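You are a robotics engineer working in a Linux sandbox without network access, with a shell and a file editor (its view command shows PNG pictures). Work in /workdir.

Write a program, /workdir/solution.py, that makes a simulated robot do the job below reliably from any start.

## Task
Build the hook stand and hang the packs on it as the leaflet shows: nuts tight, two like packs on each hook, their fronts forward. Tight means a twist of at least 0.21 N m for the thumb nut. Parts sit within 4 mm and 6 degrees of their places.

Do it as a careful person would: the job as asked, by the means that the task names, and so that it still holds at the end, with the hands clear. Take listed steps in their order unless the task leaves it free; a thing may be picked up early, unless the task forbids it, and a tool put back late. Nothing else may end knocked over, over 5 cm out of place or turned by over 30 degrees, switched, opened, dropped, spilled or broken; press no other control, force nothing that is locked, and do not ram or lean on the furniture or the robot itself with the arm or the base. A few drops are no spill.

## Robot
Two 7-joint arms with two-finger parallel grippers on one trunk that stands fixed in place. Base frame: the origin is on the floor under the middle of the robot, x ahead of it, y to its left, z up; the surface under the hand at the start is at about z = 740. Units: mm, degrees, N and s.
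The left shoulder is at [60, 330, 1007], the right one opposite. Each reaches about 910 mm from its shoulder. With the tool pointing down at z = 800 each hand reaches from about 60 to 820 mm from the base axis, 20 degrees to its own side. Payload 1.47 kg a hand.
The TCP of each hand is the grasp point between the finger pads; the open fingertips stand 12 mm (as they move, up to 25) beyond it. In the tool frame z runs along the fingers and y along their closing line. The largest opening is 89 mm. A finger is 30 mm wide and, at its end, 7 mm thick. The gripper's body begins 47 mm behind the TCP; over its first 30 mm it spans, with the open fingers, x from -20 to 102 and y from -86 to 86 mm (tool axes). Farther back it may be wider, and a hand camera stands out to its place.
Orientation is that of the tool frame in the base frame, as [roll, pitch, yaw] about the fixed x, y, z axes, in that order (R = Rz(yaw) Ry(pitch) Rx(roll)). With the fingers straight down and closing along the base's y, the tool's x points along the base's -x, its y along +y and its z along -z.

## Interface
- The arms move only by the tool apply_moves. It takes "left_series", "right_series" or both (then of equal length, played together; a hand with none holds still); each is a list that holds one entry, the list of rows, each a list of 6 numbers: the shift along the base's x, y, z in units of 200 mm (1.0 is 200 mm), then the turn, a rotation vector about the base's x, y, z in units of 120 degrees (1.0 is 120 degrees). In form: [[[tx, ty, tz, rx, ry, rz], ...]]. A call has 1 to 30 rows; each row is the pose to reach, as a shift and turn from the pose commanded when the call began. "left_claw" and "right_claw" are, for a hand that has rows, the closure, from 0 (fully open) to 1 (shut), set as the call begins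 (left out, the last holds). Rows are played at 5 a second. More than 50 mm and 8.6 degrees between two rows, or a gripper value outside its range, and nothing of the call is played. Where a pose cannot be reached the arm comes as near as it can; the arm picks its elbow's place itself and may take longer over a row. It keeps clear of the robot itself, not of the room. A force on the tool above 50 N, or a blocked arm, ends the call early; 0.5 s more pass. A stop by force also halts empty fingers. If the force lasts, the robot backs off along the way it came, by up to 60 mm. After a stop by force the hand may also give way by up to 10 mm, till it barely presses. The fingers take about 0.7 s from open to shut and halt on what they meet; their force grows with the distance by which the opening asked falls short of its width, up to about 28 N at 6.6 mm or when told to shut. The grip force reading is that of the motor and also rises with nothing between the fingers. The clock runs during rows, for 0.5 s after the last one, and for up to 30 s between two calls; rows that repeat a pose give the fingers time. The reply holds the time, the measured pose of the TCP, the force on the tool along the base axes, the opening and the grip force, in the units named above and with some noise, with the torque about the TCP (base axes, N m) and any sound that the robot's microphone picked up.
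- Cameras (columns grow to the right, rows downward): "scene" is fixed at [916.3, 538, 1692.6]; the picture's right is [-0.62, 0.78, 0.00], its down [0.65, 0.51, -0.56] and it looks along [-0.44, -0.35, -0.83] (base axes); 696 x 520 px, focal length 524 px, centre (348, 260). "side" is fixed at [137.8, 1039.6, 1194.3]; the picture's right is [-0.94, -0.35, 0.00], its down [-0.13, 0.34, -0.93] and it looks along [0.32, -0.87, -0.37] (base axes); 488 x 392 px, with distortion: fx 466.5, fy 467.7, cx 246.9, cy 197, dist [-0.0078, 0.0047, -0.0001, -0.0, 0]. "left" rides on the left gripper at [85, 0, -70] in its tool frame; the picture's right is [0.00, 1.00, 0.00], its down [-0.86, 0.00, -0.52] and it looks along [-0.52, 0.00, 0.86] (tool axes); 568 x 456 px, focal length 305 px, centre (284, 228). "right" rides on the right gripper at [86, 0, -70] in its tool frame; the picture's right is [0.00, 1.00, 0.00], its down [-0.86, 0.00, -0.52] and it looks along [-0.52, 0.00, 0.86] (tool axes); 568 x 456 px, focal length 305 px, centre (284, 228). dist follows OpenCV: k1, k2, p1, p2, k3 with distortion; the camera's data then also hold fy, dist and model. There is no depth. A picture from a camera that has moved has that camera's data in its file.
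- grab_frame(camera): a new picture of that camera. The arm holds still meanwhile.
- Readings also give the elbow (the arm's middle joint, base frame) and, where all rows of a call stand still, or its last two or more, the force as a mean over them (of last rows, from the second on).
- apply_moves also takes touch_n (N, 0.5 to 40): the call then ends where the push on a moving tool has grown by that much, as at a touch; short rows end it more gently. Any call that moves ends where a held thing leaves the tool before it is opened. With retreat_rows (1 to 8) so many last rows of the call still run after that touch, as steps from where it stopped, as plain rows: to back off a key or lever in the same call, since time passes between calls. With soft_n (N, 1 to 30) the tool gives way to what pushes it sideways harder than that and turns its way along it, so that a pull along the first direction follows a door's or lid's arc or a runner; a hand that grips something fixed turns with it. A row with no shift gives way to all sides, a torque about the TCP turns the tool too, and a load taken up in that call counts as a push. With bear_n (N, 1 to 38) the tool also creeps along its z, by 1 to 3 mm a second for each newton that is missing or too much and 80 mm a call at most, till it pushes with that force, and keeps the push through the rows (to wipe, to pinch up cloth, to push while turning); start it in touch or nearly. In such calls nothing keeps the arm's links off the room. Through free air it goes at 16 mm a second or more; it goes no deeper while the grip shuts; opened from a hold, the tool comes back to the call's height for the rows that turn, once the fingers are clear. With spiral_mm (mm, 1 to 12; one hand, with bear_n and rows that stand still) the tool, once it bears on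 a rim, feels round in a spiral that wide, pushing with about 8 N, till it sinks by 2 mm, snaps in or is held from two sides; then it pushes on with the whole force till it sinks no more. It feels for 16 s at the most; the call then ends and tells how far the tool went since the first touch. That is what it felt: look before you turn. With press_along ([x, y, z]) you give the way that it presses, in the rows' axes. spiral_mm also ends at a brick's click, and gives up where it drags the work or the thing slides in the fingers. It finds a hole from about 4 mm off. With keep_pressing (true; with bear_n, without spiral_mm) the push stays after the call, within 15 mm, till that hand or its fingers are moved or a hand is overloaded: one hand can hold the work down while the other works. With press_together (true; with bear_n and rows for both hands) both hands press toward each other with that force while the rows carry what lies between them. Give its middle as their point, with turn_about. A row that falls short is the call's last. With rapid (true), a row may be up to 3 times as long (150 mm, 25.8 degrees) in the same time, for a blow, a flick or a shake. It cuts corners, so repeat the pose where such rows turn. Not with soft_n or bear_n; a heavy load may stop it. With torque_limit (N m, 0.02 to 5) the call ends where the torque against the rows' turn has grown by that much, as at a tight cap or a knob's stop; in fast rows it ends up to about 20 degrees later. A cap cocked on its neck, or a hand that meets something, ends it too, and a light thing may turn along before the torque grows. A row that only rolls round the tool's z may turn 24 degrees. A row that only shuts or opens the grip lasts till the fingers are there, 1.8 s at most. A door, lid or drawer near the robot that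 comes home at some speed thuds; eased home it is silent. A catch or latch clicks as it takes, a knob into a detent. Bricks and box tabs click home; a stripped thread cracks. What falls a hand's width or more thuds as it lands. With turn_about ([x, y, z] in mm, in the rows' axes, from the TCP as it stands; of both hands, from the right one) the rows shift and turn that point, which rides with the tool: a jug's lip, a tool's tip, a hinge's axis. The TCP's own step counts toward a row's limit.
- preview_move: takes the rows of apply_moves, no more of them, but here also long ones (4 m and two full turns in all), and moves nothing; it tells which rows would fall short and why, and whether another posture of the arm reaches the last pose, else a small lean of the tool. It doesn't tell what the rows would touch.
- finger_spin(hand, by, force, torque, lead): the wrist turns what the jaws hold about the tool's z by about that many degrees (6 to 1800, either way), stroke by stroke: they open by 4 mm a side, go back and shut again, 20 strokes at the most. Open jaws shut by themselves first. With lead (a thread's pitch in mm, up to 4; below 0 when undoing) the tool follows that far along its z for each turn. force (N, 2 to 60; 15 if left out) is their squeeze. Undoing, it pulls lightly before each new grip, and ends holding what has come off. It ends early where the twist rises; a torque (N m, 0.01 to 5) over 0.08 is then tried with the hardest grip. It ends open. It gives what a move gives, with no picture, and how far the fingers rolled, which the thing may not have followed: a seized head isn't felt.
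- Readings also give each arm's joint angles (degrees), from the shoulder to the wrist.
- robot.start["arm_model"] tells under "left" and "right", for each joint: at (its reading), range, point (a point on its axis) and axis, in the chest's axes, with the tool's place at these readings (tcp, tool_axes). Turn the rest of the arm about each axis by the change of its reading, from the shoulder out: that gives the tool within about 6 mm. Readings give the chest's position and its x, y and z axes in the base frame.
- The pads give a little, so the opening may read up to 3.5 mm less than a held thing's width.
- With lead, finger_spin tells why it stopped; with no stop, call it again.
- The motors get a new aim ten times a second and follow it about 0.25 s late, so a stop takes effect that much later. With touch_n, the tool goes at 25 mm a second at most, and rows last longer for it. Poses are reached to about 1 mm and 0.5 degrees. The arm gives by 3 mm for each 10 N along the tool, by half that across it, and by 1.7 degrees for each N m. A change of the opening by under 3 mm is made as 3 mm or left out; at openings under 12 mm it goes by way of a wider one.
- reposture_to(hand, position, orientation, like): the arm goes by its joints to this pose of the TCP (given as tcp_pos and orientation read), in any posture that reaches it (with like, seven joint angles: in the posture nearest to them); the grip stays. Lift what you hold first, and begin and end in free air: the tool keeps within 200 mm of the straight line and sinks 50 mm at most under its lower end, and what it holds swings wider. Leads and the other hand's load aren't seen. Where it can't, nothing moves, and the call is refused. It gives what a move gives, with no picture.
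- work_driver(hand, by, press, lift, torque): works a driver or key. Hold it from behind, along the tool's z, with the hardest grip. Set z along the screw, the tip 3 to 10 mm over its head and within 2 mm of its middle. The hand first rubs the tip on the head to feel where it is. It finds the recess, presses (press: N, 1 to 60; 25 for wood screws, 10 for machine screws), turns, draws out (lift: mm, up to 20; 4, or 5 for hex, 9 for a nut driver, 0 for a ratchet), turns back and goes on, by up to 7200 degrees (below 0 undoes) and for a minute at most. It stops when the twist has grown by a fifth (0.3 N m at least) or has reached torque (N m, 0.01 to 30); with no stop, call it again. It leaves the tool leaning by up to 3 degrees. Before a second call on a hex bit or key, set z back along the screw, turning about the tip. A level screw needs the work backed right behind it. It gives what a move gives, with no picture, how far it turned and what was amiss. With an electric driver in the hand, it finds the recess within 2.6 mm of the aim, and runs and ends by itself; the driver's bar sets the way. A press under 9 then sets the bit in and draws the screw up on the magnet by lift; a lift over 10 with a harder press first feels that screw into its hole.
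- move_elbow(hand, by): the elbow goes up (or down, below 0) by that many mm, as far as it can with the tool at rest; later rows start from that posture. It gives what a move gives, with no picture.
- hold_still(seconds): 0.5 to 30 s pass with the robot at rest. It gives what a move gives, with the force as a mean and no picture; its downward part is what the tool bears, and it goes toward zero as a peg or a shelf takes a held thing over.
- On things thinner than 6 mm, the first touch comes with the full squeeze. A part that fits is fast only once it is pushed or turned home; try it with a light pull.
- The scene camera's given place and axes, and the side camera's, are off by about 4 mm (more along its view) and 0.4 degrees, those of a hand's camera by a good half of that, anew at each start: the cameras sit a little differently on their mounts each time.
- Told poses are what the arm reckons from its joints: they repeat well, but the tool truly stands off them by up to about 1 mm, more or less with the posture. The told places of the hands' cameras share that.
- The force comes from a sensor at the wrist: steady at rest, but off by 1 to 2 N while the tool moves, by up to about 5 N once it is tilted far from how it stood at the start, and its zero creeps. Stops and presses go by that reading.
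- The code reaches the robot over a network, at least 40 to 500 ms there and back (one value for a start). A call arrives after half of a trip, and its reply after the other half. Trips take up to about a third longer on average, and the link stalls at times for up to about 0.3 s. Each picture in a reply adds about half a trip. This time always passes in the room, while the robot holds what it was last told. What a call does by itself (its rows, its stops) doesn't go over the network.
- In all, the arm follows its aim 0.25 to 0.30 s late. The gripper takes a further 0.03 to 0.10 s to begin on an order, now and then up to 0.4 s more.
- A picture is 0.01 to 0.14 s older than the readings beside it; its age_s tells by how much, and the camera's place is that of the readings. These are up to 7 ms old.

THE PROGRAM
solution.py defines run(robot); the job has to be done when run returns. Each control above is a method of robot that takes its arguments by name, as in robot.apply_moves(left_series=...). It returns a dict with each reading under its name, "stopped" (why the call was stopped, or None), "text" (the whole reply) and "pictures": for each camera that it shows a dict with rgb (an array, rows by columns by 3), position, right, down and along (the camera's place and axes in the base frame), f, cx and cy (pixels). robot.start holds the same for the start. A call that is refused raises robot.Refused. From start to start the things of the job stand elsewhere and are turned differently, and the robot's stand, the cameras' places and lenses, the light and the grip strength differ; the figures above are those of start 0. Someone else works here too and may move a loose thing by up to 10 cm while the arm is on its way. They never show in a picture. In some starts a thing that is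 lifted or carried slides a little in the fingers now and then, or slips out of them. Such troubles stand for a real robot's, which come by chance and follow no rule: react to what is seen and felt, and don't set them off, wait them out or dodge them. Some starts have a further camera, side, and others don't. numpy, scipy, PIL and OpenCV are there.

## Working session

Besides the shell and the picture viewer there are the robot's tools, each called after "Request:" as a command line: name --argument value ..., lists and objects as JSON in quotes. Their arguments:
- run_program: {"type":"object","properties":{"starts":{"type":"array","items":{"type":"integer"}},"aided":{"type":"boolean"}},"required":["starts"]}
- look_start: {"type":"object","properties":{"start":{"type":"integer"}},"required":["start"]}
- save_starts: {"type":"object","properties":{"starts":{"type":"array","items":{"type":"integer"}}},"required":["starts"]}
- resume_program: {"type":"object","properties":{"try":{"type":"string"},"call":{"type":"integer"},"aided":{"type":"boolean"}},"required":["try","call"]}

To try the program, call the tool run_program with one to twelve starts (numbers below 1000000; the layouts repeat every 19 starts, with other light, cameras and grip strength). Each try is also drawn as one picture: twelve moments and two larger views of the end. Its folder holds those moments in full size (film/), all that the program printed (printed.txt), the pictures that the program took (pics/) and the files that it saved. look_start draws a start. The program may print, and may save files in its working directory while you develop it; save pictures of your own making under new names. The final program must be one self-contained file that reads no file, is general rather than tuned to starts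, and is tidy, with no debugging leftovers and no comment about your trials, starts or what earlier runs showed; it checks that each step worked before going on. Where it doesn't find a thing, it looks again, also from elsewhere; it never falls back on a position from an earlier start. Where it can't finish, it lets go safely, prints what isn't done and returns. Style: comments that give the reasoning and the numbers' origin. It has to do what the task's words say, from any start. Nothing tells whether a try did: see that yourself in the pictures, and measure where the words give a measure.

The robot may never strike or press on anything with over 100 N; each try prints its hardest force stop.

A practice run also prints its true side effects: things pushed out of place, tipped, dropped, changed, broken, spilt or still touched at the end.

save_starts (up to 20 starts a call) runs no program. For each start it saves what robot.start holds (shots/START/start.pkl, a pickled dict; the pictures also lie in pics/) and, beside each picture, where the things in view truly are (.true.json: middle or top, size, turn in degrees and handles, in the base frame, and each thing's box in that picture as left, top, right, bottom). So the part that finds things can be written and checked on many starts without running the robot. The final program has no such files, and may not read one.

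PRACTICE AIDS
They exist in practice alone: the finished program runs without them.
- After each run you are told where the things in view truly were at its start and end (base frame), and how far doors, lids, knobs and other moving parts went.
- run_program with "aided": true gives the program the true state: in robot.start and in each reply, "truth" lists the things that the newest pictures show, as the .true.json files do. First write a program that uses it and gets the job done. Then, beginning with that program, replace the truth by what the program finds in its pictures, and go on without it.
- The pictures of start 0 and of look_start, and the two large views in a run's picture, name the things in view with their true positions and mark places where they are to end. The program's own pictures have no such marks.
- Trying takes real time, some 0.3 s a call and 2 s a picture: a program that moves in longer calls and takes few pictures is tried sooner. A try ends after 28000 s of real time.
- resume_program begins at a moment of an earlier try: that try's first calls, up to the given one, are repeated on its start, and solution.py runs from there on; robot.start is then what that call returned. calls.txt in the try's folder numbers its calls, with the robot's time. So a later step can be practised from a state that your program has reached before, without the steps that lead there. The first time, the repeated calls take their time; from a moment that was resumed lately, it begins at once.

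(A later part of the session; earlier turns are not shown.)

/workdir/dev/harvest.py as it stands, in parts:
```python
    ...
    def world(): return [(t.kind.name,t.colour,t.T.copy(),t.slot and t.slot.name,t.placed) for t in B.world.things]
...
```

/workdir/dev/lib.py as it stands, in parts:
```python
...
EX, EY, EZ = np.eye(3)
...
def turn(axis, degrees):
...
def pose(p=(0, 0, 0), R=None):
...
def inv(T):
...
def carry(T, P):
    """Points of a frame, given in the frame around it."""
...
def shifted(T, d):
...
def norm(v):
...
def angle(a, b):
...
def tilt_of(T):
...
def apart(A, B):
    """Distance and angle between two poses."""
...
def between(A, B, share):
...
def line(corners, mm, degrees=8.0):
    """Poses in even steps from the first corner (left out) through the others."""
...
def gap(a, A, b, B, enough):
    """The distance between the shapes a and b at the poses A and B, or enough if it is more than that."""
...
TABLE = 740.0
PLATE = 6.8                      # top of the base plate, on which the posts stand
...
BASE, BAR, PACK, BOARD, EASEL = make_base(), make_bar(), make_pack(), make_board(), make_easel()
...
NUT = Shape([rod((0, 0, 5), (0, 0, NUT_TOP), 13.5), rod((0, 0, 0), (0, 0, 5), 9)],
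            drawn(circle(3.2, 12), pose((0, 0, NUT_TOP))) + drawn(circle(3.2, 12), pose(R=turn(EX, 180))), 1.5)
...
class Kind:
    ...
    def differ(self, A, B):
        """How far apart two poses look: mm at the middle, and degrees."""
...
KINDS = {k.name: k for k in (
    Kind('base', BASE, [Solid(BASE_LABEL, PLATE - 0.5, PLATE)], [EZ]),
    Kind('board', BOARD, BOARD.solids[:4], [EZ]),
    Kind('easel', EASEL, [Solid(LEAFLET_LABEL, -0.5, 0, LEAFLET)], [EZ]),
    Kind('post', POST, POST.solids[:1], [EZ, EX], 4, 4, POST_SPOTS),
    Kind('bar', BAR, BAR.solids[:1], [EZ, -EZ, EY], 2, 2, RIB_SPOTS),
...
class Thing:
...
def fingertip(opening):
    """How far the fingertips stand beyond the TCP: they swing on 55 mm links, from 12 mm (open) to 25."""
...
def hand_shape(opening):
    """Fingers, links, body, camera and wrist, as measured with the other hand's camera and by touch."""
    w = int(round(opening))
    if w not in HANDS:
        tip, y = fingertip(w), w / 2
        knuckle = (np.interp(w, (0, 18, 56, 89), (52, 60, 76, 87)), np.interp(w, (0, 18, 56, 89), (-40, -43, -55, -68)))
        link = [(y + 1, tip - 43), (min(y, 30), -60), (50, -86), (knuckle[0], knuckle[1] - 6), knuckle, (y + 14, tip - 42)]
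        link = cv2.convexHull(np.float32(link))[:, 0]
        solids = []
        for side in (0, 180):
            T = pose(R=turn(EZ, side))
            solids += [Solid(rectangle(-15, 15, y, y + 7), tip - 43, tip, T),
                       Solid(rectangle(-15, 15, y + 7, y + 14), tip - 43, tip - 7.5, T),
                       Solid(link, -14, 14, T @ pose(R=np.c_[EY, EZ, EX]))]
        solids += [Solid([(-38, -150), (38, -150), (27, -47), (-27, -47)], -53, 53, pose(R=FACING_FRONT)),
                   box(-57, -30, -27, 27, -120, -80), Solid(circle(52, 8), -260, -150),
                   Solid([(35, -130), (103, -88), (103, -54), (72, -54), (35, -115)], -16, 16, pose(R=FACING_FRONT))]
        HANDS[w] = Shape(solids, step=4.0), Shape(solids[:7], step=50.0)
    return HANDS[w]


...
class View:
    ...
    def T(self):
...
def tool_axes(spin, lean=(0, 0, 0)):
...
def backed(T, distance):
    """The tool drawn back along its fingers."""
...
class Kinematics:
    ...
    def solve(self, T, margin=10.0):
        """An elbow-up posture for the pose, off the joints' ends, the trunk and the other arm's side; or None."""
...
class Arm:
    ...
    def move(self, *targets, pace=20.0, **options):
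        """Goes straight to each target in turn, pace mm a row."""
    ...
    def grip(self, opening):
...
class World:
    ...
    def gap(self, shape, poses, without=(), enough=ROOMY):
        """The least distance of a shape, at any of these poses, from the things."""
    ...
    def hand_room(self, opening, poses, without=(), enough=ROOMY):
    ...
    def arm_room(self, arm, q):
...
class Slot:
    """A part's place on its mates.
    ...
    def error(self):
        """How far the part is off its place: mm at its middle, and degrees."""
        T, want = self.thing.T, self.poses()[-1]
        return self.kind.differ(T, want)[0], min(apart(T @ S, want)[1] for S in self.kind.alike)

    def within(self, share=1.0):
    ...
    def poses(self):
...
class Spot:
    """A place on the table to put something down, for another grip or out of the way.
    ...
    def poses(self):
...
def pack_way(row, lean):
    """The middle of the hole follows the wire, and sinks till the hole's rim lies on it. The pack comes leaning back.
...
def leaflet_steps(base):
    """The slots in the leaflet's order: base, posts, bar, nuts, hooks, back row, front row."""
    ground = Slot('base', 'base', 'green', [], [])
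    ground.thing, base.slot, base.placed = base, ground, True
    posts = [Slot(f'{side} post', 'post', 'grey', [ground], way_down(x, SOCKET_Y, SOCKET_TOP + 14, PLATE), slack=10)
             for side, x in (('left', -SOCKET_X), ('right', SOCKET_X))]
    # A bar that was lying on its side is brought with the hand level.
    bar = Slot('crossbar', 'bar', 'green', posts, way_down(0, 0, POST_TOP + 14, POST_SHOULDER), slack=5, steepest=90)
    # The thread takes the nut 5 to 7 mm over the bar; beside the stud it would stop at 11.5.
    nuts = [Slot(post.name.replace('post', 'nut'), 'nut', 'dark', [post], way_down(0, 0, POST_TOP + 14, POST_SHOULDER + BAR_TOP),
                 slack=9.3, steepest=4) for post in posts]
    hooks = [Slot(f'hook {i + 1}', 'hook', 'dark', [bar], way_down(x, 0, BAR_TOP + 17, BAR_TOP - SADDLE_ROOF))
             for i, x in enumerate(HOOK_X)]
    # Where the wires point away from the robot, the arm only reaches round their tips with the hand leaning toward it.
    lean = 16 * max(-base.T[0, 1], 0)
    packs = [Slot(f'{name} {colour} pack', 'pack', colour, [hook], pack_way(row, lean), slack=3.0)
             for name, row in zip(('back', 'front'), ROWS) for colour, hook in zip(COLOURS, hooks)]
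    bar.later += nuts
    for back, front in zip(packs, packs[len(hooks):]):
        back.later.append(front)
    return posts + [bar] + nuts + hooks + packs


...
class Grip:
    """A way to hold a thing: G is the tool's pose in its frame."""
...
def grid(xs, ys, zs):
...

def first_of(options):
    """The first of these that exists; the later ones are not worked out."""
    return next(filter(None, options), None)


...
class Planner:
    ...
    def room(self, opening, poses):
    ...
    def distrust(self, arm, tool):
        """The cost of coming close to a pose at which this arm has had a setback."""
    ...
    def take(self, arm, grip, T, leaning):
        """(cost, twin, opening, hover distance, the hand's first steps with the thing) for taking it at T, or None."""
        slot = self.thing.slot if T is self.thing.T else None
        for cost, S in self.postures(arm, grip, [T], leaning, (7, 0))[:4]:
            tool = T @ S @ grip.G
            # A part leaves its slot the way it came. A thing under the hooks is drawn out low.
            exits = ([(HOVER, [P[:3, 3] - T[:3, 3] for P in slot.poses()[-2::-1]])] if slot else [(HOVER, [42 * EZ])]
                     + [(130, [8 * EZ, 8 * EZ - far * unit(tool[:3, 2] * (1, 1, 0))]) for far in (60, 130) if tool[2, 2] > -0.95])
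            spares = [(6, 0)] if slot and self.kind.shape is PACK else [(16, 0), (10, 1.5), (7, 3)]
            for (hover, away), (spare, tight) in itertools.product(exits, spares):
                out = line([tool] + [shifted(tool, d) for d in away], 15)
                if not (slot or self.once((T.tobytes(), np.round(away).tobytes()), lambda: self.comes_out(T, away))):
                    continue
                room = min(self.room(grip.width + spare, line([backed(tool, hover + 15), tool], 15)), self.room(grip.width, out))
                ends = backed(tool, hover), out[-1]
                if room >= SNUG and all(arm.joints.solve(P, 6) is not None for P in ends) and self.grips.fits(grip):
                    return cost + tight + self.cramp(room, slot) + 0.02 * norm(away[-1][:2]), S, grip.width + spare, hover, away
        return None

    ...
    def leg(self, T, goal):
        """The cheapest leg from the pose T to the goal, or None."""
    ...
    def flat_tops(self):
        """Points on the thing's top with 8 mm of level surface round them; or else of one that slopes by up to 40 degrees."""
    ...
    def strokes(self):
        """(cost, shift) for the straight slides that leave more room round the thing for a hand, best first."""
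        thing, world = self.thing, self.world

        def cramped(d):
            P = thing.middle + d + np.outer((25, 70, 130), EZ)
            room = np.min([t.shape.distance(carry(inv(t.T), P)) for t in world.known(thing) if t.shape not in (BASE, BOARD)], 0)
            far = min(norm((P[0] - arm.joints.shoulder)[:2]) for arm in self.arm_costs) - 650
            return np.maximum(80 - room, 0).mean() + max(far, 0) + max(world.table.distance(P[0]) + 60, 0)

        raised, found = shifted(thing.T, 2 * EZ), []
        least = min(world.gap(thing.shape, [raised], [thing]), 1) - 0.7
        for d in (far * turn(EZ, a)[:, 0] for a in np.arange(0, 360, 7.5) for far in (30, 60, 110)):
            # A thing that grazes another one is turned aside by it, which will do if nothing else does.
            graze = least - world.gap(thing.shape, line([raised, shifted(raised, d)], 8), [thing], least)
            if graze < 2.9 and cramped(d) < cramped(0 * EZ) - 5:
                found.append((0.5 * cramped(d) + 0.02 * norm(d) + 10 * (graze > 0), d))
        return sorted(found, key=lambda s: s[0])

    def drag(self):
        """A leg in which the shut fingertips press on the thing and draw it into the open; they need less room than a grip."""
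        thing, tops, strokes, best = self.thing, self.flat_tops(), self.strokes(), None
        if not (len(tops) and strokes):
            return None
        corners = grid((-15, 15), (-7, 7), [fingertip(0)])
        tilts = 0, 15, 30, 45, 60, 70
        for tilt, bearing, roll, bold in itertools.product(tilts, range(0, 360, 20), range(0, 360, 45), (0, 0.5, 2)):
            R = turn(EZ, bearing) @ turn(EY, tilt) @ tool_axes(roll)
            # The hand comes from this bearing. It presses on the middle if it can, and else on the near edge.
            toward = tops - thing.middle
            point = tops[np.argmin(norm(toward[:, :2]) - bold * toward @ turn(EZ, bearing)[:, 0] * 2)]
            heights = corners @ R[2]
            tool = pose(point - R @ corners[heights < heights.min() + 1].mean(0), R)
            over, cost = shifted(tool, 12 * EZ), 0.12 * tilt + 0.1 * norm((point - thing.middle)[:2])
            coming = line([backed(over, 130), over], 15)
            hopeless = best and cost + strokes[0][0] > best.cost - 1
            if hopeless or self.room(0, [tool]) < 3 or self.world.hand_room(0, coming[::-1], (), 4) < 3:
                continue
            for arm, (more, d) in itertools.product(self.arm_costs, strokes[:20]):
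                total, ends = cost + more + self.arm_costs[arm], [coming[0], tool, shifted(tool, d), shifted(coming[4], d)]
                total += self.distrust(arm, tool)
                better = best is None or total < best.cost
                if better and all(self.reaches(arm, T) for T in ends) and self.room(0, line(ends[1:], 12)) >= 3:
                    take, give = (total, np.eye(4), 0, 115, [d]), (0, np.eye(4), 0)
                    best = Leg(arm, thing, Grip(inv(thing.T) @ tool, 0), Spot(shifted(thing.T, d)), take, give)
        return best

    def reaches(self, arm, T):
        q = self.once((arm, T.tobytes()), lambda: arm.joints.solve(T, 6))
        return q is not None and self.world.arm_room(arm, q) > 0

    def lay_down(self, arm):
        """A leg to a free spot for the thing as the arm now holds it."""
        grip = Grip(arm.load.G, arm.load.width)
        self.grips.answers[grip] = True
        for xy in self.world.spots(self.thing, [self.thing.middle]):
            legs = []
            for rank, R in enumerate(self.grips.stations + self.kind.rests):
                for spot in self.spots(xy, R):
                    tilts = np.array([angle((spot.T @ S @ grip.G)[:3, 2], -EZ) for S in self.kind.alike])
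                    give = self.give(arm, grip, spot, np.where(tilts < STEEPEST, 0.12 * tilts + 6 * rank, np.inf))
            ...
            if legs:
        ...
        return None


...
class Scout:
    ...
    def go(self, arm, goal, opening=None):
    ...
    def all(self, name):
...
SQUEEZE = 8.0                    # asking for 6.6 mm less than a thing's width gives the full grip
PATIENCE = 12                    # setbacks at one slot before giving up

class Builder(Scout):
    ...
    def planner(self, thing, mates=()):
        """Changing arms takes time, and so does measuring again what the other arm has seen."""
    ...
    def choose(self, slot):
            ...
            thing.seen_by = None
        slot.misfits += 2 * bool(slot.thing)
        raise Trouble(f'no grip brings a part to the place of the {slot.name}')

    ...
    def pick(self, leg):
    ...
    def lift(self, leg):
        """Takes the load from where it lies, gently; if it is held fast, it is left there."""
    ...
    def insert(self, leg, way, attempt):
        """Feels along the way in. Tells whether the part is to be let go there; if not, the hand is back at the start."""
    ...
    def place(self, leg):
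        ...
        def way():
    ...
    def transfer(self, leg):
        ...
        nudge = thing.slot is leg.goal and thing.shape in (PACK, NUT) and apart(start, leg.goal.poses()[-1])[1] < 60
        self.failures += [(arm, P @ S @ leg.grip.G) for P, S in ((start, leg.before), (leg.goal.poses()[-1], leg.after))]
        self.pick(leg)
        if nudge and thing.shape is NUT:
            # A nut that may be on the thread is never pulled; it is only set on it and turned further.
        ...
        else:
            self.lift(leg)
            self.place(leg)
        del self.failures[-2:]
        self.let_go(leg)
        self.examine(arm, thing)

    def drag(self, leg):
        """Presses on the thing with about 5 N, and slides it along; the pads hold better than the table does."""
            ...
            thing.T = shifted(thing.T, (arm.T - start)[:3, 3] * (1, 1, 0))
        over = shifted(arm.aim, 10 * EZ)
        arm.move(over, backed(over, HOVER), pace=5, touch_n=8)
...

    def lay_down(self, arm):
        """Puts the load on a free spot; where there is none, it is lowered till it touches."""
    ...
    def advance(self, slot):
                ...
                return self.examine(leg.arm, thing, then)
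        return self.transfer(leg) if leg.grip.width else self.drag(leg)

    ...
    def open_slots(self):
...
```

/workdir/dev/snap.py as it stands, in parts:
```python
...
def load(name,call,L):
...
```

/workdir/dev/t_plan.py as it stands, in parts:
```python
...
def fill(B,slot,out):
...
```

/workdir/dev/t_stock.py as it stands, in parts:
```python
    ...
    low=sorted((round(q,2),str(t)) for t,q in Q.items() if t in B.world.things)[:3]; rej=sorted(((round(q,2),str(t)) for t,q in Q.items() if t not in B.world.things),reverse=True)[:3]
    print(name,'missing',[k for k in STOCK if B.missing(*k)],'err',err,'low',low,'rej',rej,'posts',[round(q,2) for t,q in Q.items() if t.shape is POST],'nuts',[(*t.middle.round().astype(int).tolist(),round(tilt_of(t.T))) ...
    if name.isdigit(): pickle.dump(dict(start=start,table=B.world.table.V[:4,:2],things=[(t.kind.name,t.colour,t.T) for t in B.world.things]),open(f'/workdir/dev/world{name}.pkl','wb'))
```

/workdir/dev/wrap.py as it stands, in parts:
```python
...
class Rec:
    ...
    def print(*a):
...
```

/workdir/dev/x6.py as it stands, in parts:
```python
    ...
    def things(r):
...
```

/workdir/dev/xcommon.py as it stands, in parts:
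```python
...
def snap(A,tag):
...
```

```bash
cd /workdir; cat dev/wrap.py; ls dev; cat dev/build.sh
```

```text
# ==== development wrapper
import builtins, pickle, time, traceback
class Rec:
    def __init__(s, robot):
        s.robot, s.Refused, s.start = robot, robot.Refused, robot.start
        s.log, s.t, s.pics, s.truth = [], 0, 0, robot.start.get('truth')
    def __getattr__(s, name):
        def f(**k):
            try: r = getattr(s.robot, name)(**k)
            except s.Refused as e:
                s.log.append((name, k, 'refused ' + str(e))); print('   refused', name, str(e)[:200]); raise
            q = {a: b for a, b in r.items() if a != 'pictures'}
            q['pictures'] = {c: {a: b for a, b in p.items() if a != 'rgb'} for c, p in (r.get('pictures') or {}).items()}
            s.pics += len(q['pictures']); s.t = r.get('t', s.t); s.truth = r.get('truth', s.truth)
            s.log.append((name, k, q))
            if r.get('stopped') and name != 'grab_frame': print('   stop:', name, r['stopped'][:90])
            return r
        return f
def save(rec):
    pickle.dump(dict(start={a: b for a, b in rec.start.items() if a != 'pictures'}, log=rec.log), open('rec.pkl', 'wb'))
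_run = run
PATIENCE = 8
def run(robot):
    global print
    rec = Rec(robot)
    out = open('log.txt', 'w')
    def print(*a):
        builtins.print(f'[{rec.t:.0f}s c{len(rec.log)} p{rec.pics}]', *a, flush=True, file=out)
        if str(a[0]).startswith(('Stopped', 'The stand is', 'CRASH', 'end cpu')): builtins.print(*a)
    tr, cg, ex = Builder.transfer, Builder.check_grip, Scout.examine
    def transfer(self, leg):
        a, b = leg.thing.T @ leg.before @ leg.grip.G, leg.goal.poses()[-1] @ leg.after @ leg.grip.G
        print(f"{leg.arm.name} {leg.thing} {leg.thing.T[:3,3].round()} -> {getattr(leg.goal,'name','spot')} cost {leg.cost:.1f} tilts {angle(a[:3,2],-EZ):.0f} {angle(b[:3,2],-EZ):.0f} G {leg.grip.G[:3,3].round()} cpu {time.process_time():.0f}")
        tr(self, leg)
    def check_grip(self, arm, view, doubt):
        G, n = arm.load.G, rec.pics; ok = cg(self, arm, view, doubt); D = inv(G) @ arm.load.G
        if rec.pics > n: print('   in hand', D[:3, 3].round(1), rotvec(D[:3, :3]).round(1), ok)
        return ok
    def examine(self, arm, thing, then=None):
        T = thing.T; ex(self, arm, thing, then); d = thing.kind.differ(T, thing.T)
        if d[0] > 3 or (d[1] > 5 and thing.shape is not NUT): print(f'   examine {thing}: moved {d[0]:.1f} mm {d[1]:.0f} deg, up {thing.T[2,:3].round(2)}')
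    dr = Builder.drag
    def drag(self, leg):
        print(f"{leg.arm.name} DRAG {leg.thing} {leg.thing.T[:3,3].round()} by {leg.away[0].round()}"); dr(self, leg)
    Builder.drag = drag
    Builder.transfer, Builder.check_grip, Scout.examine = transfer, check_grip, examine
    try: _run(rec)
    except Exception: print('CRASH', traceback.format_exc())
    finally: save(rec)
    print(f'end cpu {time.process_time():.0f}')
__pycache__
build.sh
cal0.pkl
cal0b.pkl
calls.py
cases
data.py
ed.py
endtruth.py
exp1.pkl
exp2.pkl
explib.py
faces.pkl
film.py
fitlib.py
harvest.py
lg.sh
lib.py
m1.py
m2.py
m3.py
mkworlds.py
mock.py
mount0.pkl
mount1.pkl
mount12.pkl
mount13.pkl
mount14.pkl
mount16.pkl
mount17.pkl
mount18.pkl
mount2.pkl
mount3.pkl
mount4.pkl
mount6.pkl
mount8.pkl
mount9.pkl
noway_018_start25.pkl
noway_018_start4.pkl
noway_022_start103.pkl
noway_022_start110.pkl
packtrace.py
replay.py
routes.pkl
sheet.py
snap.py
stress.py
t_12.py
t_calib.py
t_calib2.py
t_calib3.py
t_drop.py
t_easelpost.py
t_faces.py
t_find.py
t_fingers.py
t_fingers2.py
t_grip.py
t_leaflet.py
t_noway.py
t_plan.py
t_post.py
t_regress.py
t_rel.py
t_rest.py
t_room.py
t_route.py
t_series.py
t_stock.py
t_unwind.py
v010.pkl
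vw.py
world0.pkl
world1.pkl
world10.pkl
world11.pkl
world12.pkl
world13.pkl
world14.pkl
world15.pkl
world16.pkl
world17.pkl
world18.pkl
world2.pkl
world3.pkl
world4.pkl
world5.pkl
world6.pkl
world7.pkl
world8.pkl
world9.pkl
wrap.py
wrap_drag.py
x1.py
x2.py
x3.py
x4.py
x5.py
x6.py
x_prev.py
xcommon.py
#!/bin/bash
# build.sh [extra files]: library + extras -> solution.py
cd /workdir; cat src/[a-z]_*.py > dev/lib.py; cat dev/lib.py "$@" > solution.py
```

```bash
cd /workdir; grep -n "right nut\|right post" runs/030_start321/log.txt | tail -6; tail -5 runs/030_start321/log.txt; cat > /tmp/e.py <<'E'
import sys; sys.path.insert(0,'dev'); from ed import *
sub(F,'''        """(cost, shift) for the straight slides that leave more room round the thing for a hand, best first."""''',
'''        """(cost, shift) for the straight slides; first those that leave the most room round the thing for a hand."""''')
between(F,"            # A thing that grazes another one","        return sorted(found, key=lambda s: s[0])",'''            # A thing that grazes another one is turned aside by it. That, or any change at all, will do if nothing else does.
            graze = least - world.gap(thing.shape, line([raised, shifted(raised, d)], 8), [thing], least)
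            if graze < 2.9:
                found.append((0.5 * cramped(d) + 0.02 * norm(d) + 10 * (graze > 0) + 20 * (cramped(d) > cramped(0 * d) - 5), d))
''')
between(F,"            if hopeless or self.room(0, [tool])","                    take, give = (total","""            arms = [] if hopeless or self.room(0, [tool]) < 3 else [a for a in self.arm_costs if self.reaches(a, tool, coming[0])]
            if not arms or self.world.hand_room(0, coming[::-1], (), 4) < 3:
                continue
            for arm, (more, d) in itertools.product(arms, strokes[:60]):
                total, ends = cost + more + self.arm_costs[arm] + self.distrust(arm, tool), [shifted(T, d) for T in (tool, coming[4])]
                if (best is None or total < best.cost) and self.reaches(arm, *ends) and self.room(0, line([tool, *ends], 12)) >= 3:
""")
between(F,"    def reaches(self, arm, T):","    def lay_down(self, arm):",'''    def reaches(self, arm, *poses):
        postures = (arm.joints.solve(T, 6) for T in poses)
        return all(q is not None and self.world.arm_room(arm, q) > 0 for q in postures)

''')
sub(F,"""            tool = T @ S @ grip.G
            # A part leaves""","""            tool = T @ S @ grip.G
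            # What has failed twice is not tried again while there may be another way.
            if not slot and self.distrust(arm, tool) >= 10:
                continue
            # A part leaves""")
sub(H,"""        slot.misfits += 2 * bool(slot.thing)
""","""        slot.misfits, self.failures = slot.misfits + 2 * bool(slot.thing), []
""")
between(H,"        self.failures += [(arm, P @ S","        if nudge and thing.shape is NUT:","""        # Each pose counts as a failure till the hand is past it.
        self.failures.append((arm, start @ leg.before @ leg.grip.G))
        self.pick(leg)
""")
sub(H,"""            self.lift(leg)
            self.place(leg)
        del self.failures[-2:]
""","""            self.lift(leg)
            self.failures[-1] = arm, leg.goal.poses()[-1] @ leg.after @ leg.grip.G
            self.place(leg)
        self.failures.pop()
""")
E
python3 /tmp/e.py; bash dev/build.sh; cat > /tmp/t.py <<'E'
import sys,time,collections; sys.path.insert(0,'/workdir/dev')
import snap, lib as L
from lib import *
from t_plan import fill
np.set_printoptions(suppress=True,precision=1,linewidth=200)
B,vs=snap.load('030_start392',543,L); W=B.world
R=turn(EZ,104)@turn(EX,57); t=Thing(KINDS['pack'],'pink',pose(np.array([838.6,-116.7,775.])-R@PACK.middle,R)); W.things.append(t)
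p=B.planner(t); print(len(p.strokes()))
t0=time.time(); leg=p.drag(); print(time.time()-t0, leg and (leg.arm.name,leg.cost,(t.T@leg.grip.G)[:3],leg.away))
out=[]; fill(B,B.open_slots()[0],out); print(out,t.middle)
E
python3 /tmp/t.py
```

```text
8:[249s c141 p37] The right post sits 0.3 mm and 0.4 degrees off its place.
16:[571s c238 p57] The right post sits 2.6 mm and 11.2 degrees off its place.
18:[579s c244 p59] right nut [571.  99. 740.] -> right nut cost 3.5 tilts 0 0 G [ 0.  0. 29.] cpu 91
21:[772s c269 p63] The right nut sits 1.8 mm and 0.2 degrees off its place.
58:[1554s c700 p161] The right post sits 0.7 mm and 1.7 degrees off its place.
60:[1560s c702 p161] Not done: right nut.
[1526s c681 p155] The front purple pack sits 0.7 mm and 0.6 degrees off its place.
[1554s c700 p161] The right post sits 0.7 mm and 1.7 degrees off its place.
[1554s c700 p161]    examine post: moved 1.4 mm 13 deg, up [0.01 0.01 1.  ]
[1560s c702 p161] Not done: right nut.
[1560s c702 p161] end cpu 186
13
3.6610782146453857 None
['FAIL:front pink pack(4s)'] [ 838.6 -116.7  775. ]
```

```bash
cd /workdir; cat > /tmp/e.py <<'E'
import sys; sys.path.insert(0,'dev'); from ed import *
sub(F,'''        """How far the part is off its place: mm at its middle, and degrees."""
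        T, want = self.thing.T, self.poses()[-1]
        return self.kind.differ(T, want)[0], min(apart(T @ S, want)[1] for S in self.kind.alike)
''','''        """How far the part is off its place: mm at its middle, and degrees. A nut may end at any turn."""
        T, want = self.thing.T, self.poses()[-1]
        twist = tilt_of(T) if self.kind.shape is NUT else min(apart(T @ S, want)[1] for S in self.kind.alike)
        return self.kind.differ(T, want)[0], twist
''')
E
python3 /tmp/e.py; bash dev/build.sh; cat dev/t_drop.py; cat dev/t_rel.py; grep -n "ROWS" src/*.py
```

```text
"""things dropped round the stand at each stage: is there any first leg? usage: layout seed n"""
import sys; sys.path.insert(0,'/workdir/dev')
from t_plan import *
def drops(s,seed,n):
    rng=np.random.default_rng(seed); B=builder(s)
    for slot in B.slots:
        things=B.parts_for(slot); thing=things[0]; others=things[1:]
        if slot.name in ('right post','left nut','hook 2','hook 4','back yellow pack','front yellow pack','front purple pack'):
            for o in others: o.colour='x'
            for j in range(n):
                R=thing.kind.rests[rng.integers(len(thing.kind.rests))]; near=slot.poses()[0][:2,3]
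                for k in range(500):
                    p=near+rng.normal(0,60+k/3,2); T=thing.kind.resting(turn(EZ,rng.uniform(0,360))@R,p,level_under(np.r_[p,0],B.world.things)+.02)
                    if B.world.gap(thing.shape,[T],[thing],5)>-.01+(SWAY if 'pack' in slot.name else 0)*0 and B.world.table.distance(np.r_[p,720])<-30: break
                save=[(t,t.T) for t in B.world.things]; thing.T=T
                yield B,slot,thing
                for t,X in save: t.T=X
                slot.thing=thing.slot=None
            for o in others: o.colour=slot.colour
        thing.T=slot.poses()[-1]; slot.thing=thing; thing.slot=slot; thing.placed=True
if __name__=='__main__':
    s=int(sys.argv[1]); good=0
    for B,slot,thing in drops(s,int(sys.argv[2]),int(sys.argv[3])):
        t0=time.time(); ok=B.planner(thing).possible(thing.T); good+=ok
        if not ok:
            out=[]; T0=thing.T
            for k in range(3):
                leg=B.planner(thing).drag()
                if not leg: out.append('NO DRAG'+('' if B.planner(thing).strokes() else ' (no stroke)')); break
                out.append(f"{leg.arm.name[0]} tilt {angle((thing.T@leg.grip.G)[:3,2],-EZ):.0f} by {(B.base.T[:3,:3].T@leg.away[0]).round()[:2]}"); thing.T=leg.goal.T
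                if B.planner(thing).possible(thing.T): out.append('ok'); good+=1; break
            thing.T=T0
            print(s,slot.name,'up',thing.T[2,:3].round().astype(int),'at',thing.middle.round(),'in base',(carry(inv(B.base.T),thing.middle)-(0,45,0)).round(),*out,f'{time.time()-t0:.0f}s',flush=True)
    print('good',good)
"""hung packs by the truth: middle in the base's frame and in the hook's, against the leaflet's rows"""
import sys,pickle; sys.path.insert(0,'/workdir/dev')
from lib import *
np.set_printoptions(suppress=True,linewidth=200,precision=2)
TR=(-22.2,-63.2); A={0:[],1:[]}; Hs=[]; Bs=[]
for name in sys.argv[1:]:
    d=pickle.load(open(f'/workdir/runs/{name}/rec.pkl','rb'))
    trs=[r['truth'] for n,k,r in d['log'] if not isinstance(r,str) and r.get('truth')]
    tr=max(trs[-12:][::-1],key=len)
    g=lambda k:[t for t in tr if k in t['name']]
    b=g('base')[0]; bar=g('crossbar')[0]
    # the yaw from the posts is finer than the rounded one
    ps=[np.array(t['centre']) for t in g('post')]; yaw=b['yaw']+wrap(heading(ps[0]-ps[1])-b['yaw'],180) if len(ps)==2 else b['yaw']
    B=flat_pose(*b['centre'][:2],740,yaw); Bs.append(carry(inv(B),bar['centre']))
    for t in g('pack'):
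        p=carry(inv(B),t['centre'])-(0,45,0); row=int(p[1]<-43); i=np.argmin(abs(np.array(HOOK_X)-p[0]))
        h=min(g('saddle'),key=lambda h:abs(carry(inv(B),h['centre'])[0]-p[0])); hc=carry(inv(B),h['centre'])-(0,45,0)
        H=pose(hc,turn(EX,h['tilt']+0.0))@pose(-HOOK.middle); q=carry(inv(H),p); Hs.append(np.r_[hc-(HOOK_X[i],0,0),h['tilt']])
        nom_z=np.interp(TR[row],WIRE[::-1,1],WIRE[::-1,2])-(HOLE_R-WIRE_R)-PACK_HOLE+49.25
        if p[2]>80: A[row].append(np.r_[p-(HOOK_X[i],TR[row],nom_z+PLATE+POST_SHOULDER+BAR_TOP-SADDLE_ROOF),q-(0,TR[row],nom_z)])
for r in A: a=np.array(A[r]); print('row',r,len(a),'base frame | hook frame: mean',a.mean(0),'sd',a.std(0),'worst',norm(a[:,:3]).max().round(1),norm(a[:,3:]).max().round(1))
print('hook middle',np.mean(Hs,0),'nominal',HOOK.middle+(0,0,PLATE+POST_SHOULDER+BAR_TOP-SADDLE_ROOF),'bar',np.mean(Bs,0),np.std(Bs,0))
src/b_parts.py:20:COLOURS, ROWS = ('pink', 'yellow', 'blue', 'purple'), (-22.2, -63.2)
src/f_plan.py:327:             for name, row in zip(('back', 'front'), ROWS) for colour, hook in zip(COLOURS, hooks)]
```

```bash
cd /workdir; cat > /tmp/e.py <<'E'
import sys; sys.path.insert(0,'dev'); from ed import *
sub(F,"""    packs = [Slot(f'{name} {colour} pack', 'pack', colour, [hook], pack_way(row, lean), slack=3.0)
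""","""    # A loaded hook tips forward, which draws its packs about 1 % toward the bar.
    packs = [Slot(f'{name} {colour} pack', 'pack', colour, [hook], pack_way(1.01 * row, lean), slack=3.0)
""")
E
python3 /tmp/e.py; bash dev/build.sh; (timeout 280 python3 dev/t_stock.py 030_start321 030_start381 030_start382 030_start389 030_start390 030_start391 030_start392 030_start393 030_start394 030_start395 030_start396 030_start397 2>&1 | sed 's/np.float64//g; s/np.float32//g' | cut -c1-250 > /tmp/o1.txt & timeout 280 python3 dev/t_drop.py 3 1 4 > /tmp/o2.txt 2>&1; wait); cat /tmp/o1.txt /tmp/o2.txt
```

```text
030_start321 missing [] err [] low [((0.33), 'post'), ((0.36), 'post'), ((0.4), 'bar')] rej [] posts [(0.36), (0.33)] nuts [(644, 177, 749, 0), (479, 540, 749, 0)] 63s
030_start381 missing [] err [] low [((0.33), 'post'), ((0.34), 'post'), ((0.41), 'hook')] rej [] posts [(0.34), (0.33)] nuts [(517, 277, 757, 0), (555, 173, 757, 0)] 52s
030_start382 missing [] err [] low [((0.4), 'post'), ((0.42), 'post'), ((0.46), 'easel')] rej [] posts [(0.42), (0.4)] nuts [(386, 69, 749, 0), (768, 271, 749, 0)] 50s
030_start389 missing [] err [] low [((0.37), 'post'), ((0.4), 'post'), ((0.52), 'bar')] rej [] posts [(0.4), (0.37)] nuts [(620, 352, 754, 90), (493, 210, 757, 0)] 51s
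030_start390 missing [] err [] low [((0.36), 'post'), ((0.4), 'post'), ((0.55), 'nut')] rej [] posts [(0.4), (0.36)] nuts [(403, 404, 749, 0), (579, 166, 757, 0)] 49s
3 left nut up [1 0 0] at [536.  18. 754.] in base [-85.  56.  14.] l tilt 15 by [-104.   36.] ok 6s
3 left nut up [1 0 0] at [500.  23. 760.] in base [-88.  20.  20.] l tilt 45 by [-91.  62.] ok 10s
3 hook 4 up [ 0  0 -1] at [ 443. -116.  763.] in base [ 54. -29.  23.] NO DRAG 8s
3 hook 4 up [ 0 -1  0] at [ 464. -178.  758.] in base [115.  -5.  18.] NO DRAG 6s
good 26
```

```bash
cd /workdir; mkdir -p /tmp/old && cat /tmp/src030/[a-z]_*.py > /tmp/old/lib.py && cp dev/t_plan.py dev/t_drop.py /tmp/old/ && sed -i "s#sys.path.insert(0,'/workdir/dev')#sys.path.insert(0,'/tmp/old')#" /tmp/old/t_*.py; (timeout 250 python3 /tmp/old/t_drop.py 3 1 4 > /tmp/o1.txt 2>&1; timeout 200 python3 /tmp/old/t_drop.py 7 2 5 >> /tmp/o1.txt 2>&1) & (timeout 250 python3 dev/t_drop.py 7 2 5 > /tmp/o2.txt 2>&1); wait; cat /tmp/o1.txt; echo; cat /tmp/o2.txt
```

```text
3 left nut up [1 0 0] at [536.  18. 754.] in base [-85.  56.  14.] l tilt 15 by [-98.  50.] ok 4s
3 left nut up [1 0 0] at [500.  23. 760.] in base [-88.  20.  20.] l tilt 70 by [-82.  73.] ok 7s
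3 hook 4 up [ 0  0 -1] at [ 443. -116.  763.] in base [ 54. -29.  23.] NO DRAG 5s
3 hook 4 up [ 0 -1  0] at [ 464. -178.  758.] in base [115.  -5.  18.] NO DRAG 4s
good 26
7 left nut up [ 0  0 -1] at [633.   4. 749.] in base [-75.  48.   9.] l tilt 30 by [30. -2.] NO DRAG (no stroke) 7s
7 hook 2 up [1 0 0] at [593.  19. 757.] in base [-93.   9.  17.] l tilt 60 by [59. 12.] l tilt 70 by [ 49. -99.] ok 11s
7 hook 4 up [ 0 -1  0] at [ 621. -189.  758.] in base [117.  24.  18.] NO DRAG 3s
7 back yellow pack up [ 0 -1  0] at [ 543. -105.  758.] in base [ 29. -49.  18.] l tilt 60 by [  -7. -110.] ok 4s
7 back yellow pack up [1 0 0] at [585.  -2. 773.] in base [-73.  -0.  33.] NO DRAG 4s
7 front yellow pack up [0 1 0] at [571. -83. 758.] in base [  8. -19.  18.] l tilt 45 by [  -7. -110.] ok 4s
7 front purple pack up [0 1 0] at [ 550. -139.  758.] in base [ 62. -44.  18.] r tilt 60 by [  -7. -110.] ok 4s
good 32

7 left nut up [ 0  0 -1] at [633.   4. 749.] in base [-75.  48.   9.] l tilt 30 by [30. -2.] l tilt 30 by [27. 13.] ok 9s
7 hook 2 up [1 0 0] at [593.  19. 757.] in base [-93.   9.  17.] l tilt 60 by [59. 12.] l tilt 70 by [  36. -104.] ok 10s
7 hook 4 up [ 0 -1  0] at [ 621. -189.  758.] in base [117.  24.  18.] NO DRAG 5s
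7 back yellow pack up [ 0 -1  0] at [ 543. -105.  758.] in base [ 29. -49.  18.] l tilt 60 by [  -7. -110.] ok 6s
7 back yellow pack up [1 0 0] at [585.  -2. 773.] in base [-73.  -0.  33.] NO DRAG 4s
7 front yellow pack up [0 1 0] at [571. -83. 758.] in base [  8. -19.  18.] l tilt 45 by [   7. -110.] ok 5s
7 front purple pack up [0 1 0] at [ 550. -139.  758.] in base [ 62. -44.  18.] r tilt 60 by [  -7. -110.] ok 5s
good 33
```

```bash
cd /workdir; cat > /tmp/e.py <<'E'
import sys; sys.path.insert(0,'dev'); from ed import *
sub(F,'''def first_of(options):''','''class Slide(Leg):
    """The shut fingertips move a thing by a shift; they press on its top, or else they push it from the side."""

    def __init__(self, arm, thing, tool, shift, pressing, cost):
        take, give = (cost, np.eye(4), 0, 115, [shift]), (0, np.eye(4), 0)
        super().__init__(arm, thing, Grip(inv(thing.T) @ tool, 0), Spot(shifted(thing.T, shift)), take, give)
        self.pressing = pressing


def first_of(options):''')
between(F,"    def drag(self):","    def reaches(self, arm",'''    def drag(self):
        """A slide that brings the thing into the open; the shut fingertips need less room than a grip."""
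        thing, tops, strokes, sides = self.thing, self.flat_tops(), self.strokes(), []
        for u in (turn(EZ, a)[:, 0] for a in range(0, 360, 30)):
            # They are 30 mm wide, and pass 4 mm over the base plate.
            point = thing.middle + u * (((carry(thing.T, thing.shape.V) - thing.middle) @ u).min() - 18)
            sides.append((np.r_[point[:2], TABLE + PLATE + 4], [(cost, d + 10 * u) for cost, d in strokes if angle(d, u) < 16]))

        def on_top(bearing):
            # The hand comes from this bearing. It presses on the middle if it can, and else on the near edge.
            off = (tops - thing.middle)[:, :2]
            return [(tops[np.argmin(norm(off) - bold * off @ turn(EZ, bearing)[:2, 0])], strokes[:60]) for bold in (0, 1, 4)]

        return (self.slide(on_top, True) if len(tops) else None) or self.slide(lambda bearing: sides, False)

    def slide(self, contacts, pressing):
        """The cheapest slide from any of the (point, strokes) that contacts() gives for a bearing of the hand, or None."""
        corners, best = grid((-15, 15), (-7, 7), [fingertip(0)]), None
        for tilt, bearing, roll in itertools.product((0, 15, 30, 45, 60, 70), range(0, 360, 20), range(0, 360, 45)):
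            R = turn(EZ, bearing) @ turn(EY, tilt) @ tool_axes(roll)
            heights = corners @ R[2]
            for point, strokes in contacts(bearing):
                tool = pose(point - R @ corners[heights < heights.min() + 1].mean(0), R)
                over, cost = shifted(tool, 12 * EZ), 0.12 * tilt + 0.1 * norm((point - self.thing.middle)[:2])
                if not strokes or (best and cost + strokes[0][0] > best.cost - 1) or self.room(0, [tool]) < 3:
                    continue
                coming = line([backed(over, 130), over], 15)
                arms = [arm for arm in self.arm_costs if self.reaches(arm, tool, coming[0])]
                if not arms or self.world.hand_room(0, coming[::-1], (), 4) < 3:
                    continue
                for arm, (more, d) in itertools.product(arms, strokes):
                    total, way = cost + more + self.arm_costs[arm] + self.distrust(arm, tool), [shifted(tool, d), shifted(coming[4], d)]
                    if (not best or total < best.cost) and self.reaches(arm, *way) and self.room(0, line([tool, *way], 12)) >= 3:
                        best = Slide(arm, self.thing, tool, d, pressing, total)
        return best

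''')
between(H,"    def drag(self, leg):","        over = shifted(arm.aim, 10 * EZ)",'''    def drag(self, leg):
        """Pushes the thing along, or presses on it with about 5 N and draws it; the pads hold better than the table does."""
        arm, thing, tool = leg.arm, leg.thing, leg.thing.T @ leg.grip.G
        over, thing.seen_by = shifted(tool, 12 * EZ), None
        self.failures.append((arm, tool))
        self.go(arm, backed(over, leg.hover), 0)
        if arm.move(over, pace=5, touch_n=5) and arm.move(shifted(tool, -8 * leg.pressing * EZ), pace=1, touch_n=3) != leg.pressing:
            # A nut tips on its narrow foot if it is pressed hard or drawn fast.
            press, pace = (0.8, 2) if thing.shape is NUT else (1.6, 4)
            start = shifted(arm.T, -press * leg.pressing * EZ)
            arm.move(start)
            arm.move(shifted(start, leg.away[0]), pace=pace, touch_n=10 if leg.pressing else 4)
            thing.T = shifted(thing.T, (arm.T - start)[:3, 3] * (1, 1, 0))
''')
sub(H,"return self.transfer(leg) if leg.grip.width else self.drag(leg)","return self.drag(leg) if isinstance(leg, Slide) else self.transfer(leg)")
E
python3 /tmp/e.py; bash dev/build.sh; sed -i 's/out.append(f"{leg.arm.name\[0\]} tilt/out.append(f"{leg.arm.name[0]} {leg.pressing} tilt/' dev/t_drop.py; cat > /tmp/t.py <<'E'
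import sys,time,collections; sys.path.insert(0,'/workdir/dev')
import snap, lib as L
from lib import *
from t_plan import fill
np.set_printoptions(suppress=True,precision=1,linewidth=200)
B,vs=snap.load('030_start392',543,L); W=B.world
R=turn(EZ,104)@turn(EX,57); t=Thing(KINDS['pack'],'pink',pose(np.array([838.6,-116.7,775.])-R@PACK.middle,R)); W.things.append(t)
out=[]; fill(B,B.open_slots()[0],out); print(out,t.middle)
E
(timeout 250 python3 dev/t_drop.py 3 1 4 > /tmp/o1.txt 2>&1; python3 /tmp/t.py >> /tmp/o1.txt 2>&1) & (timeout 250 python3 dev/t_drop.py 7 2 5 > /tmp/o2.txt 2>&1); wait; cat /tmp/o1.txt; echo; cat /tmp/o2.txt
```

```text
3 left nut up [1 0 0] at [536.  18. 754.] in base [-85.  56.  14.] l True tilt 15 by [-104.   36.] ok 3s
3 left nut up [1 0 0] at [500.  23. 760.] in base [-88.  20.  20.] l True tilt 45 by [-91.  62.] ok 6s
3 hook 4 up [ 0  0 -1] at [ 443. -116.  763.] in base [ 54. -29.  23.] r False tilt 45 by [-38.  11.] r False tilt 60 by [-38.  11.] l False tilt 30 by [ 22. -33.] 40s
3 hook 4 up [ 0 -1  0] at [ 464. -178.  758.] in base [115.  -5.  18.] NO DRAG 8s
good 26
['FAIL:front pink pack(5s)'] [ 838.6 -116.7  775. ]

7 left nut up [ 0  0 -1] at [633.   4. 749.] in base [-75.  48.   9.] l True tilt 30 by [30. -2.] l True tilt 30 by [27. 13.] ok 4s
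7 hook 2 up [1 0 0] at [593.  19. 757.] in base [-93.   9.  17.] l True tilt 60 by [59. 12.] l True tilt 70 by [  36. -104.] ok 7s
7 hook 4 up [ 0 -1  0] at [ 621. -189.  758.] in base [117.  24.  18.] NO DRAG 8s
7 back yellow pack up [ 0 -1  0] at [ 543. -105.  758.] in base [ 29. -49.  18.] l True tilt 60 by [  -7. -110.] ok 4s
7 back yellow pack up [1 0 0] at [585.  -2. 773.] in base [-73.  -0.  33.] NO DRAG 9s
7 front yellow pack up [0 1 0] at [571. -83. 758.] in base [  8. -19.  18.] l True tilt 45 by [   7. -110.] ok 3s
7 front purple pack up [0 1 0] at [ 550. -139.  758.] in base [ 62. -44.  18.] r True tilt 60 by [  -7. -110.] ok 3s
good 33
```

```bash
cd /workdir; sed -i 's/^PATIENCE = 12 /PATIENCE = 10 /' src/h_build.py; sed -i '/^PATIENCE = 8$/d' dev/wrap.py; bash dev/build.sh dev/wrap.py; awk 'length>132' dev/lib.py; python3 -m pyflakes dev/lib.py 2>&1 | head; head -12 dev/mock.py; timeout 400 python3 dev/mock.py 2>&1 | tail -8
```

```text
                    total, way = cost + more + self.arm_costs[arm] + self.distrust(arm, tool), [shifted(tool, d), shifted(coming[4], d)]
python3.13: No module named pyflakes
"""offline stand-in for the robot: flat-shaded pictures, no real physics. usage: mock.py layout [slip prob] [seed]"""
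import os; os.environ['OMP_NUM_THREADS']=os.environ['OPENBLAS_NUM_THREADS']='1'
import sys,pickle,time; sys.path.insert(0,'/workdir/dev')
from lib import *
import lib
cv2.setNumThreads(1)
TAB=np.array([120,112,95.])
def hue(h,d,b=0): return TAB*np.exp(np.array([d*np.cos(np.radians(h)),0,d*np.sin(np.radians(h))])+b)
COL={k:hue(v[0],.65,-.25) for k,v in HUES.items()}
COL.update(wood=TAB*np.exp([.2,0,-.15])*.8,grey=TAB*np.exp([0,0,.15])*1.3,dark=np.array([25,25,27.]),white=TAB*np.exp([0,0,.12])*1.6)
def painted(t):
    n=t.kind.name; S=t.shape.solids
Traceback (most recent call last):
  File "/workdir/dev/mock.py", line 129, in <module>
    m=Mock(int(sys.argv[1]),float(sys.argv[2]) if len(sys.argv)>2 else 0,int(sys.argv[3]) if len(sys.argv)>3 else 0)
               ~~~~~~~~^^^
IndexError: list index out of range
```

```bash
cd /workdir; cat > /tmp/e.py <<'E'
import sys; sys.path.insert(0,'dev'); from ed import *
sub(F,"""                    total, way = cost + more + self.arm_costs[arm] + self.distrust(arm, tool), [shifted(tool, d), shifted(coming[4], d)]
""","""                    total = cost + more + self.arm_costs[arm] + self.distrust(arm, tool)
                    way = [shifted(tool, d), shifted(coming[4], d)]
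""")
E
python3 /tmp/e.py; bash dev/build.sh dev/wrap.py; (timeout 400 python3 dev/mock.py 3 2>&1 | tail -8 | cut -c1-200 > /tmp/o1.txt & timeout 400 python3 dev/mock.py 5 0.03 1 2>&1 | tail -12 | cut -c1-200 > /tmp/o2.txt; wait); cat /tmp/o1.txt /tmp/o2.txt
```

```text
The back pink pack sits 3.5 mm and 179.8 degrees off its place.
[1767s cpu 246] right pink pack -> spot cost 9.0 tilts 1 0
[1800s cpu 249] right pink pack -> back pink pack cost 3.8 tilts 8 9
The back pink pack sits 3.2 mm and 179.8 degrees off its place.
The back pink pack sits 3.5 mm and 179.8 degrees off its place.
Stopped: the back pink pack cannot be put in place.
Not done: back pink pack, back yellow pack, back blue pack, back purple pack, front pink pack, front yellow pack, front blue pack, front purple pack.
layout ['3'] sim 1861 pics 220 calls 797 cpu 253 hits 0 filled 10
[1614s cpu 242] left pink pack -> spot cost 9.2 tilts 1 0
[1647s cpu 245] left pink pack -> back pink pack cost 4.1 tilts 8 9
The back pink pack sits 3.2 mm and 179.9 degrees off its place.
The back pink pack sits 3.3 mm and 179.9 degrees off its place.
[1700s cpu 255] left pink pack -> spot cost 9.2 tilts 1 0
[1733s cpu 258] left pink pack -> back pink pack cost 4.1 tilts 7 9
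The back pink pack sits 3.2 mm and 180.0 degrees off its place.
The back pink pack sits 3.3 mm and 180.0 degrees off its place.
[1786s cpu 267] left pink pack -> spot cost 9.2 tilts 1 0
Stopped: the back pink pack cannot be put in place.
Not done: back pink pack, back yellow pack, back blue pack, back purple pack, front pink pack, front yellow pack, front blue pack, front purple pack.
layout ['5', '0.03', '1'] sim 1825 pics 225 calls 808 cpu 270 hits 0 filled 9
```

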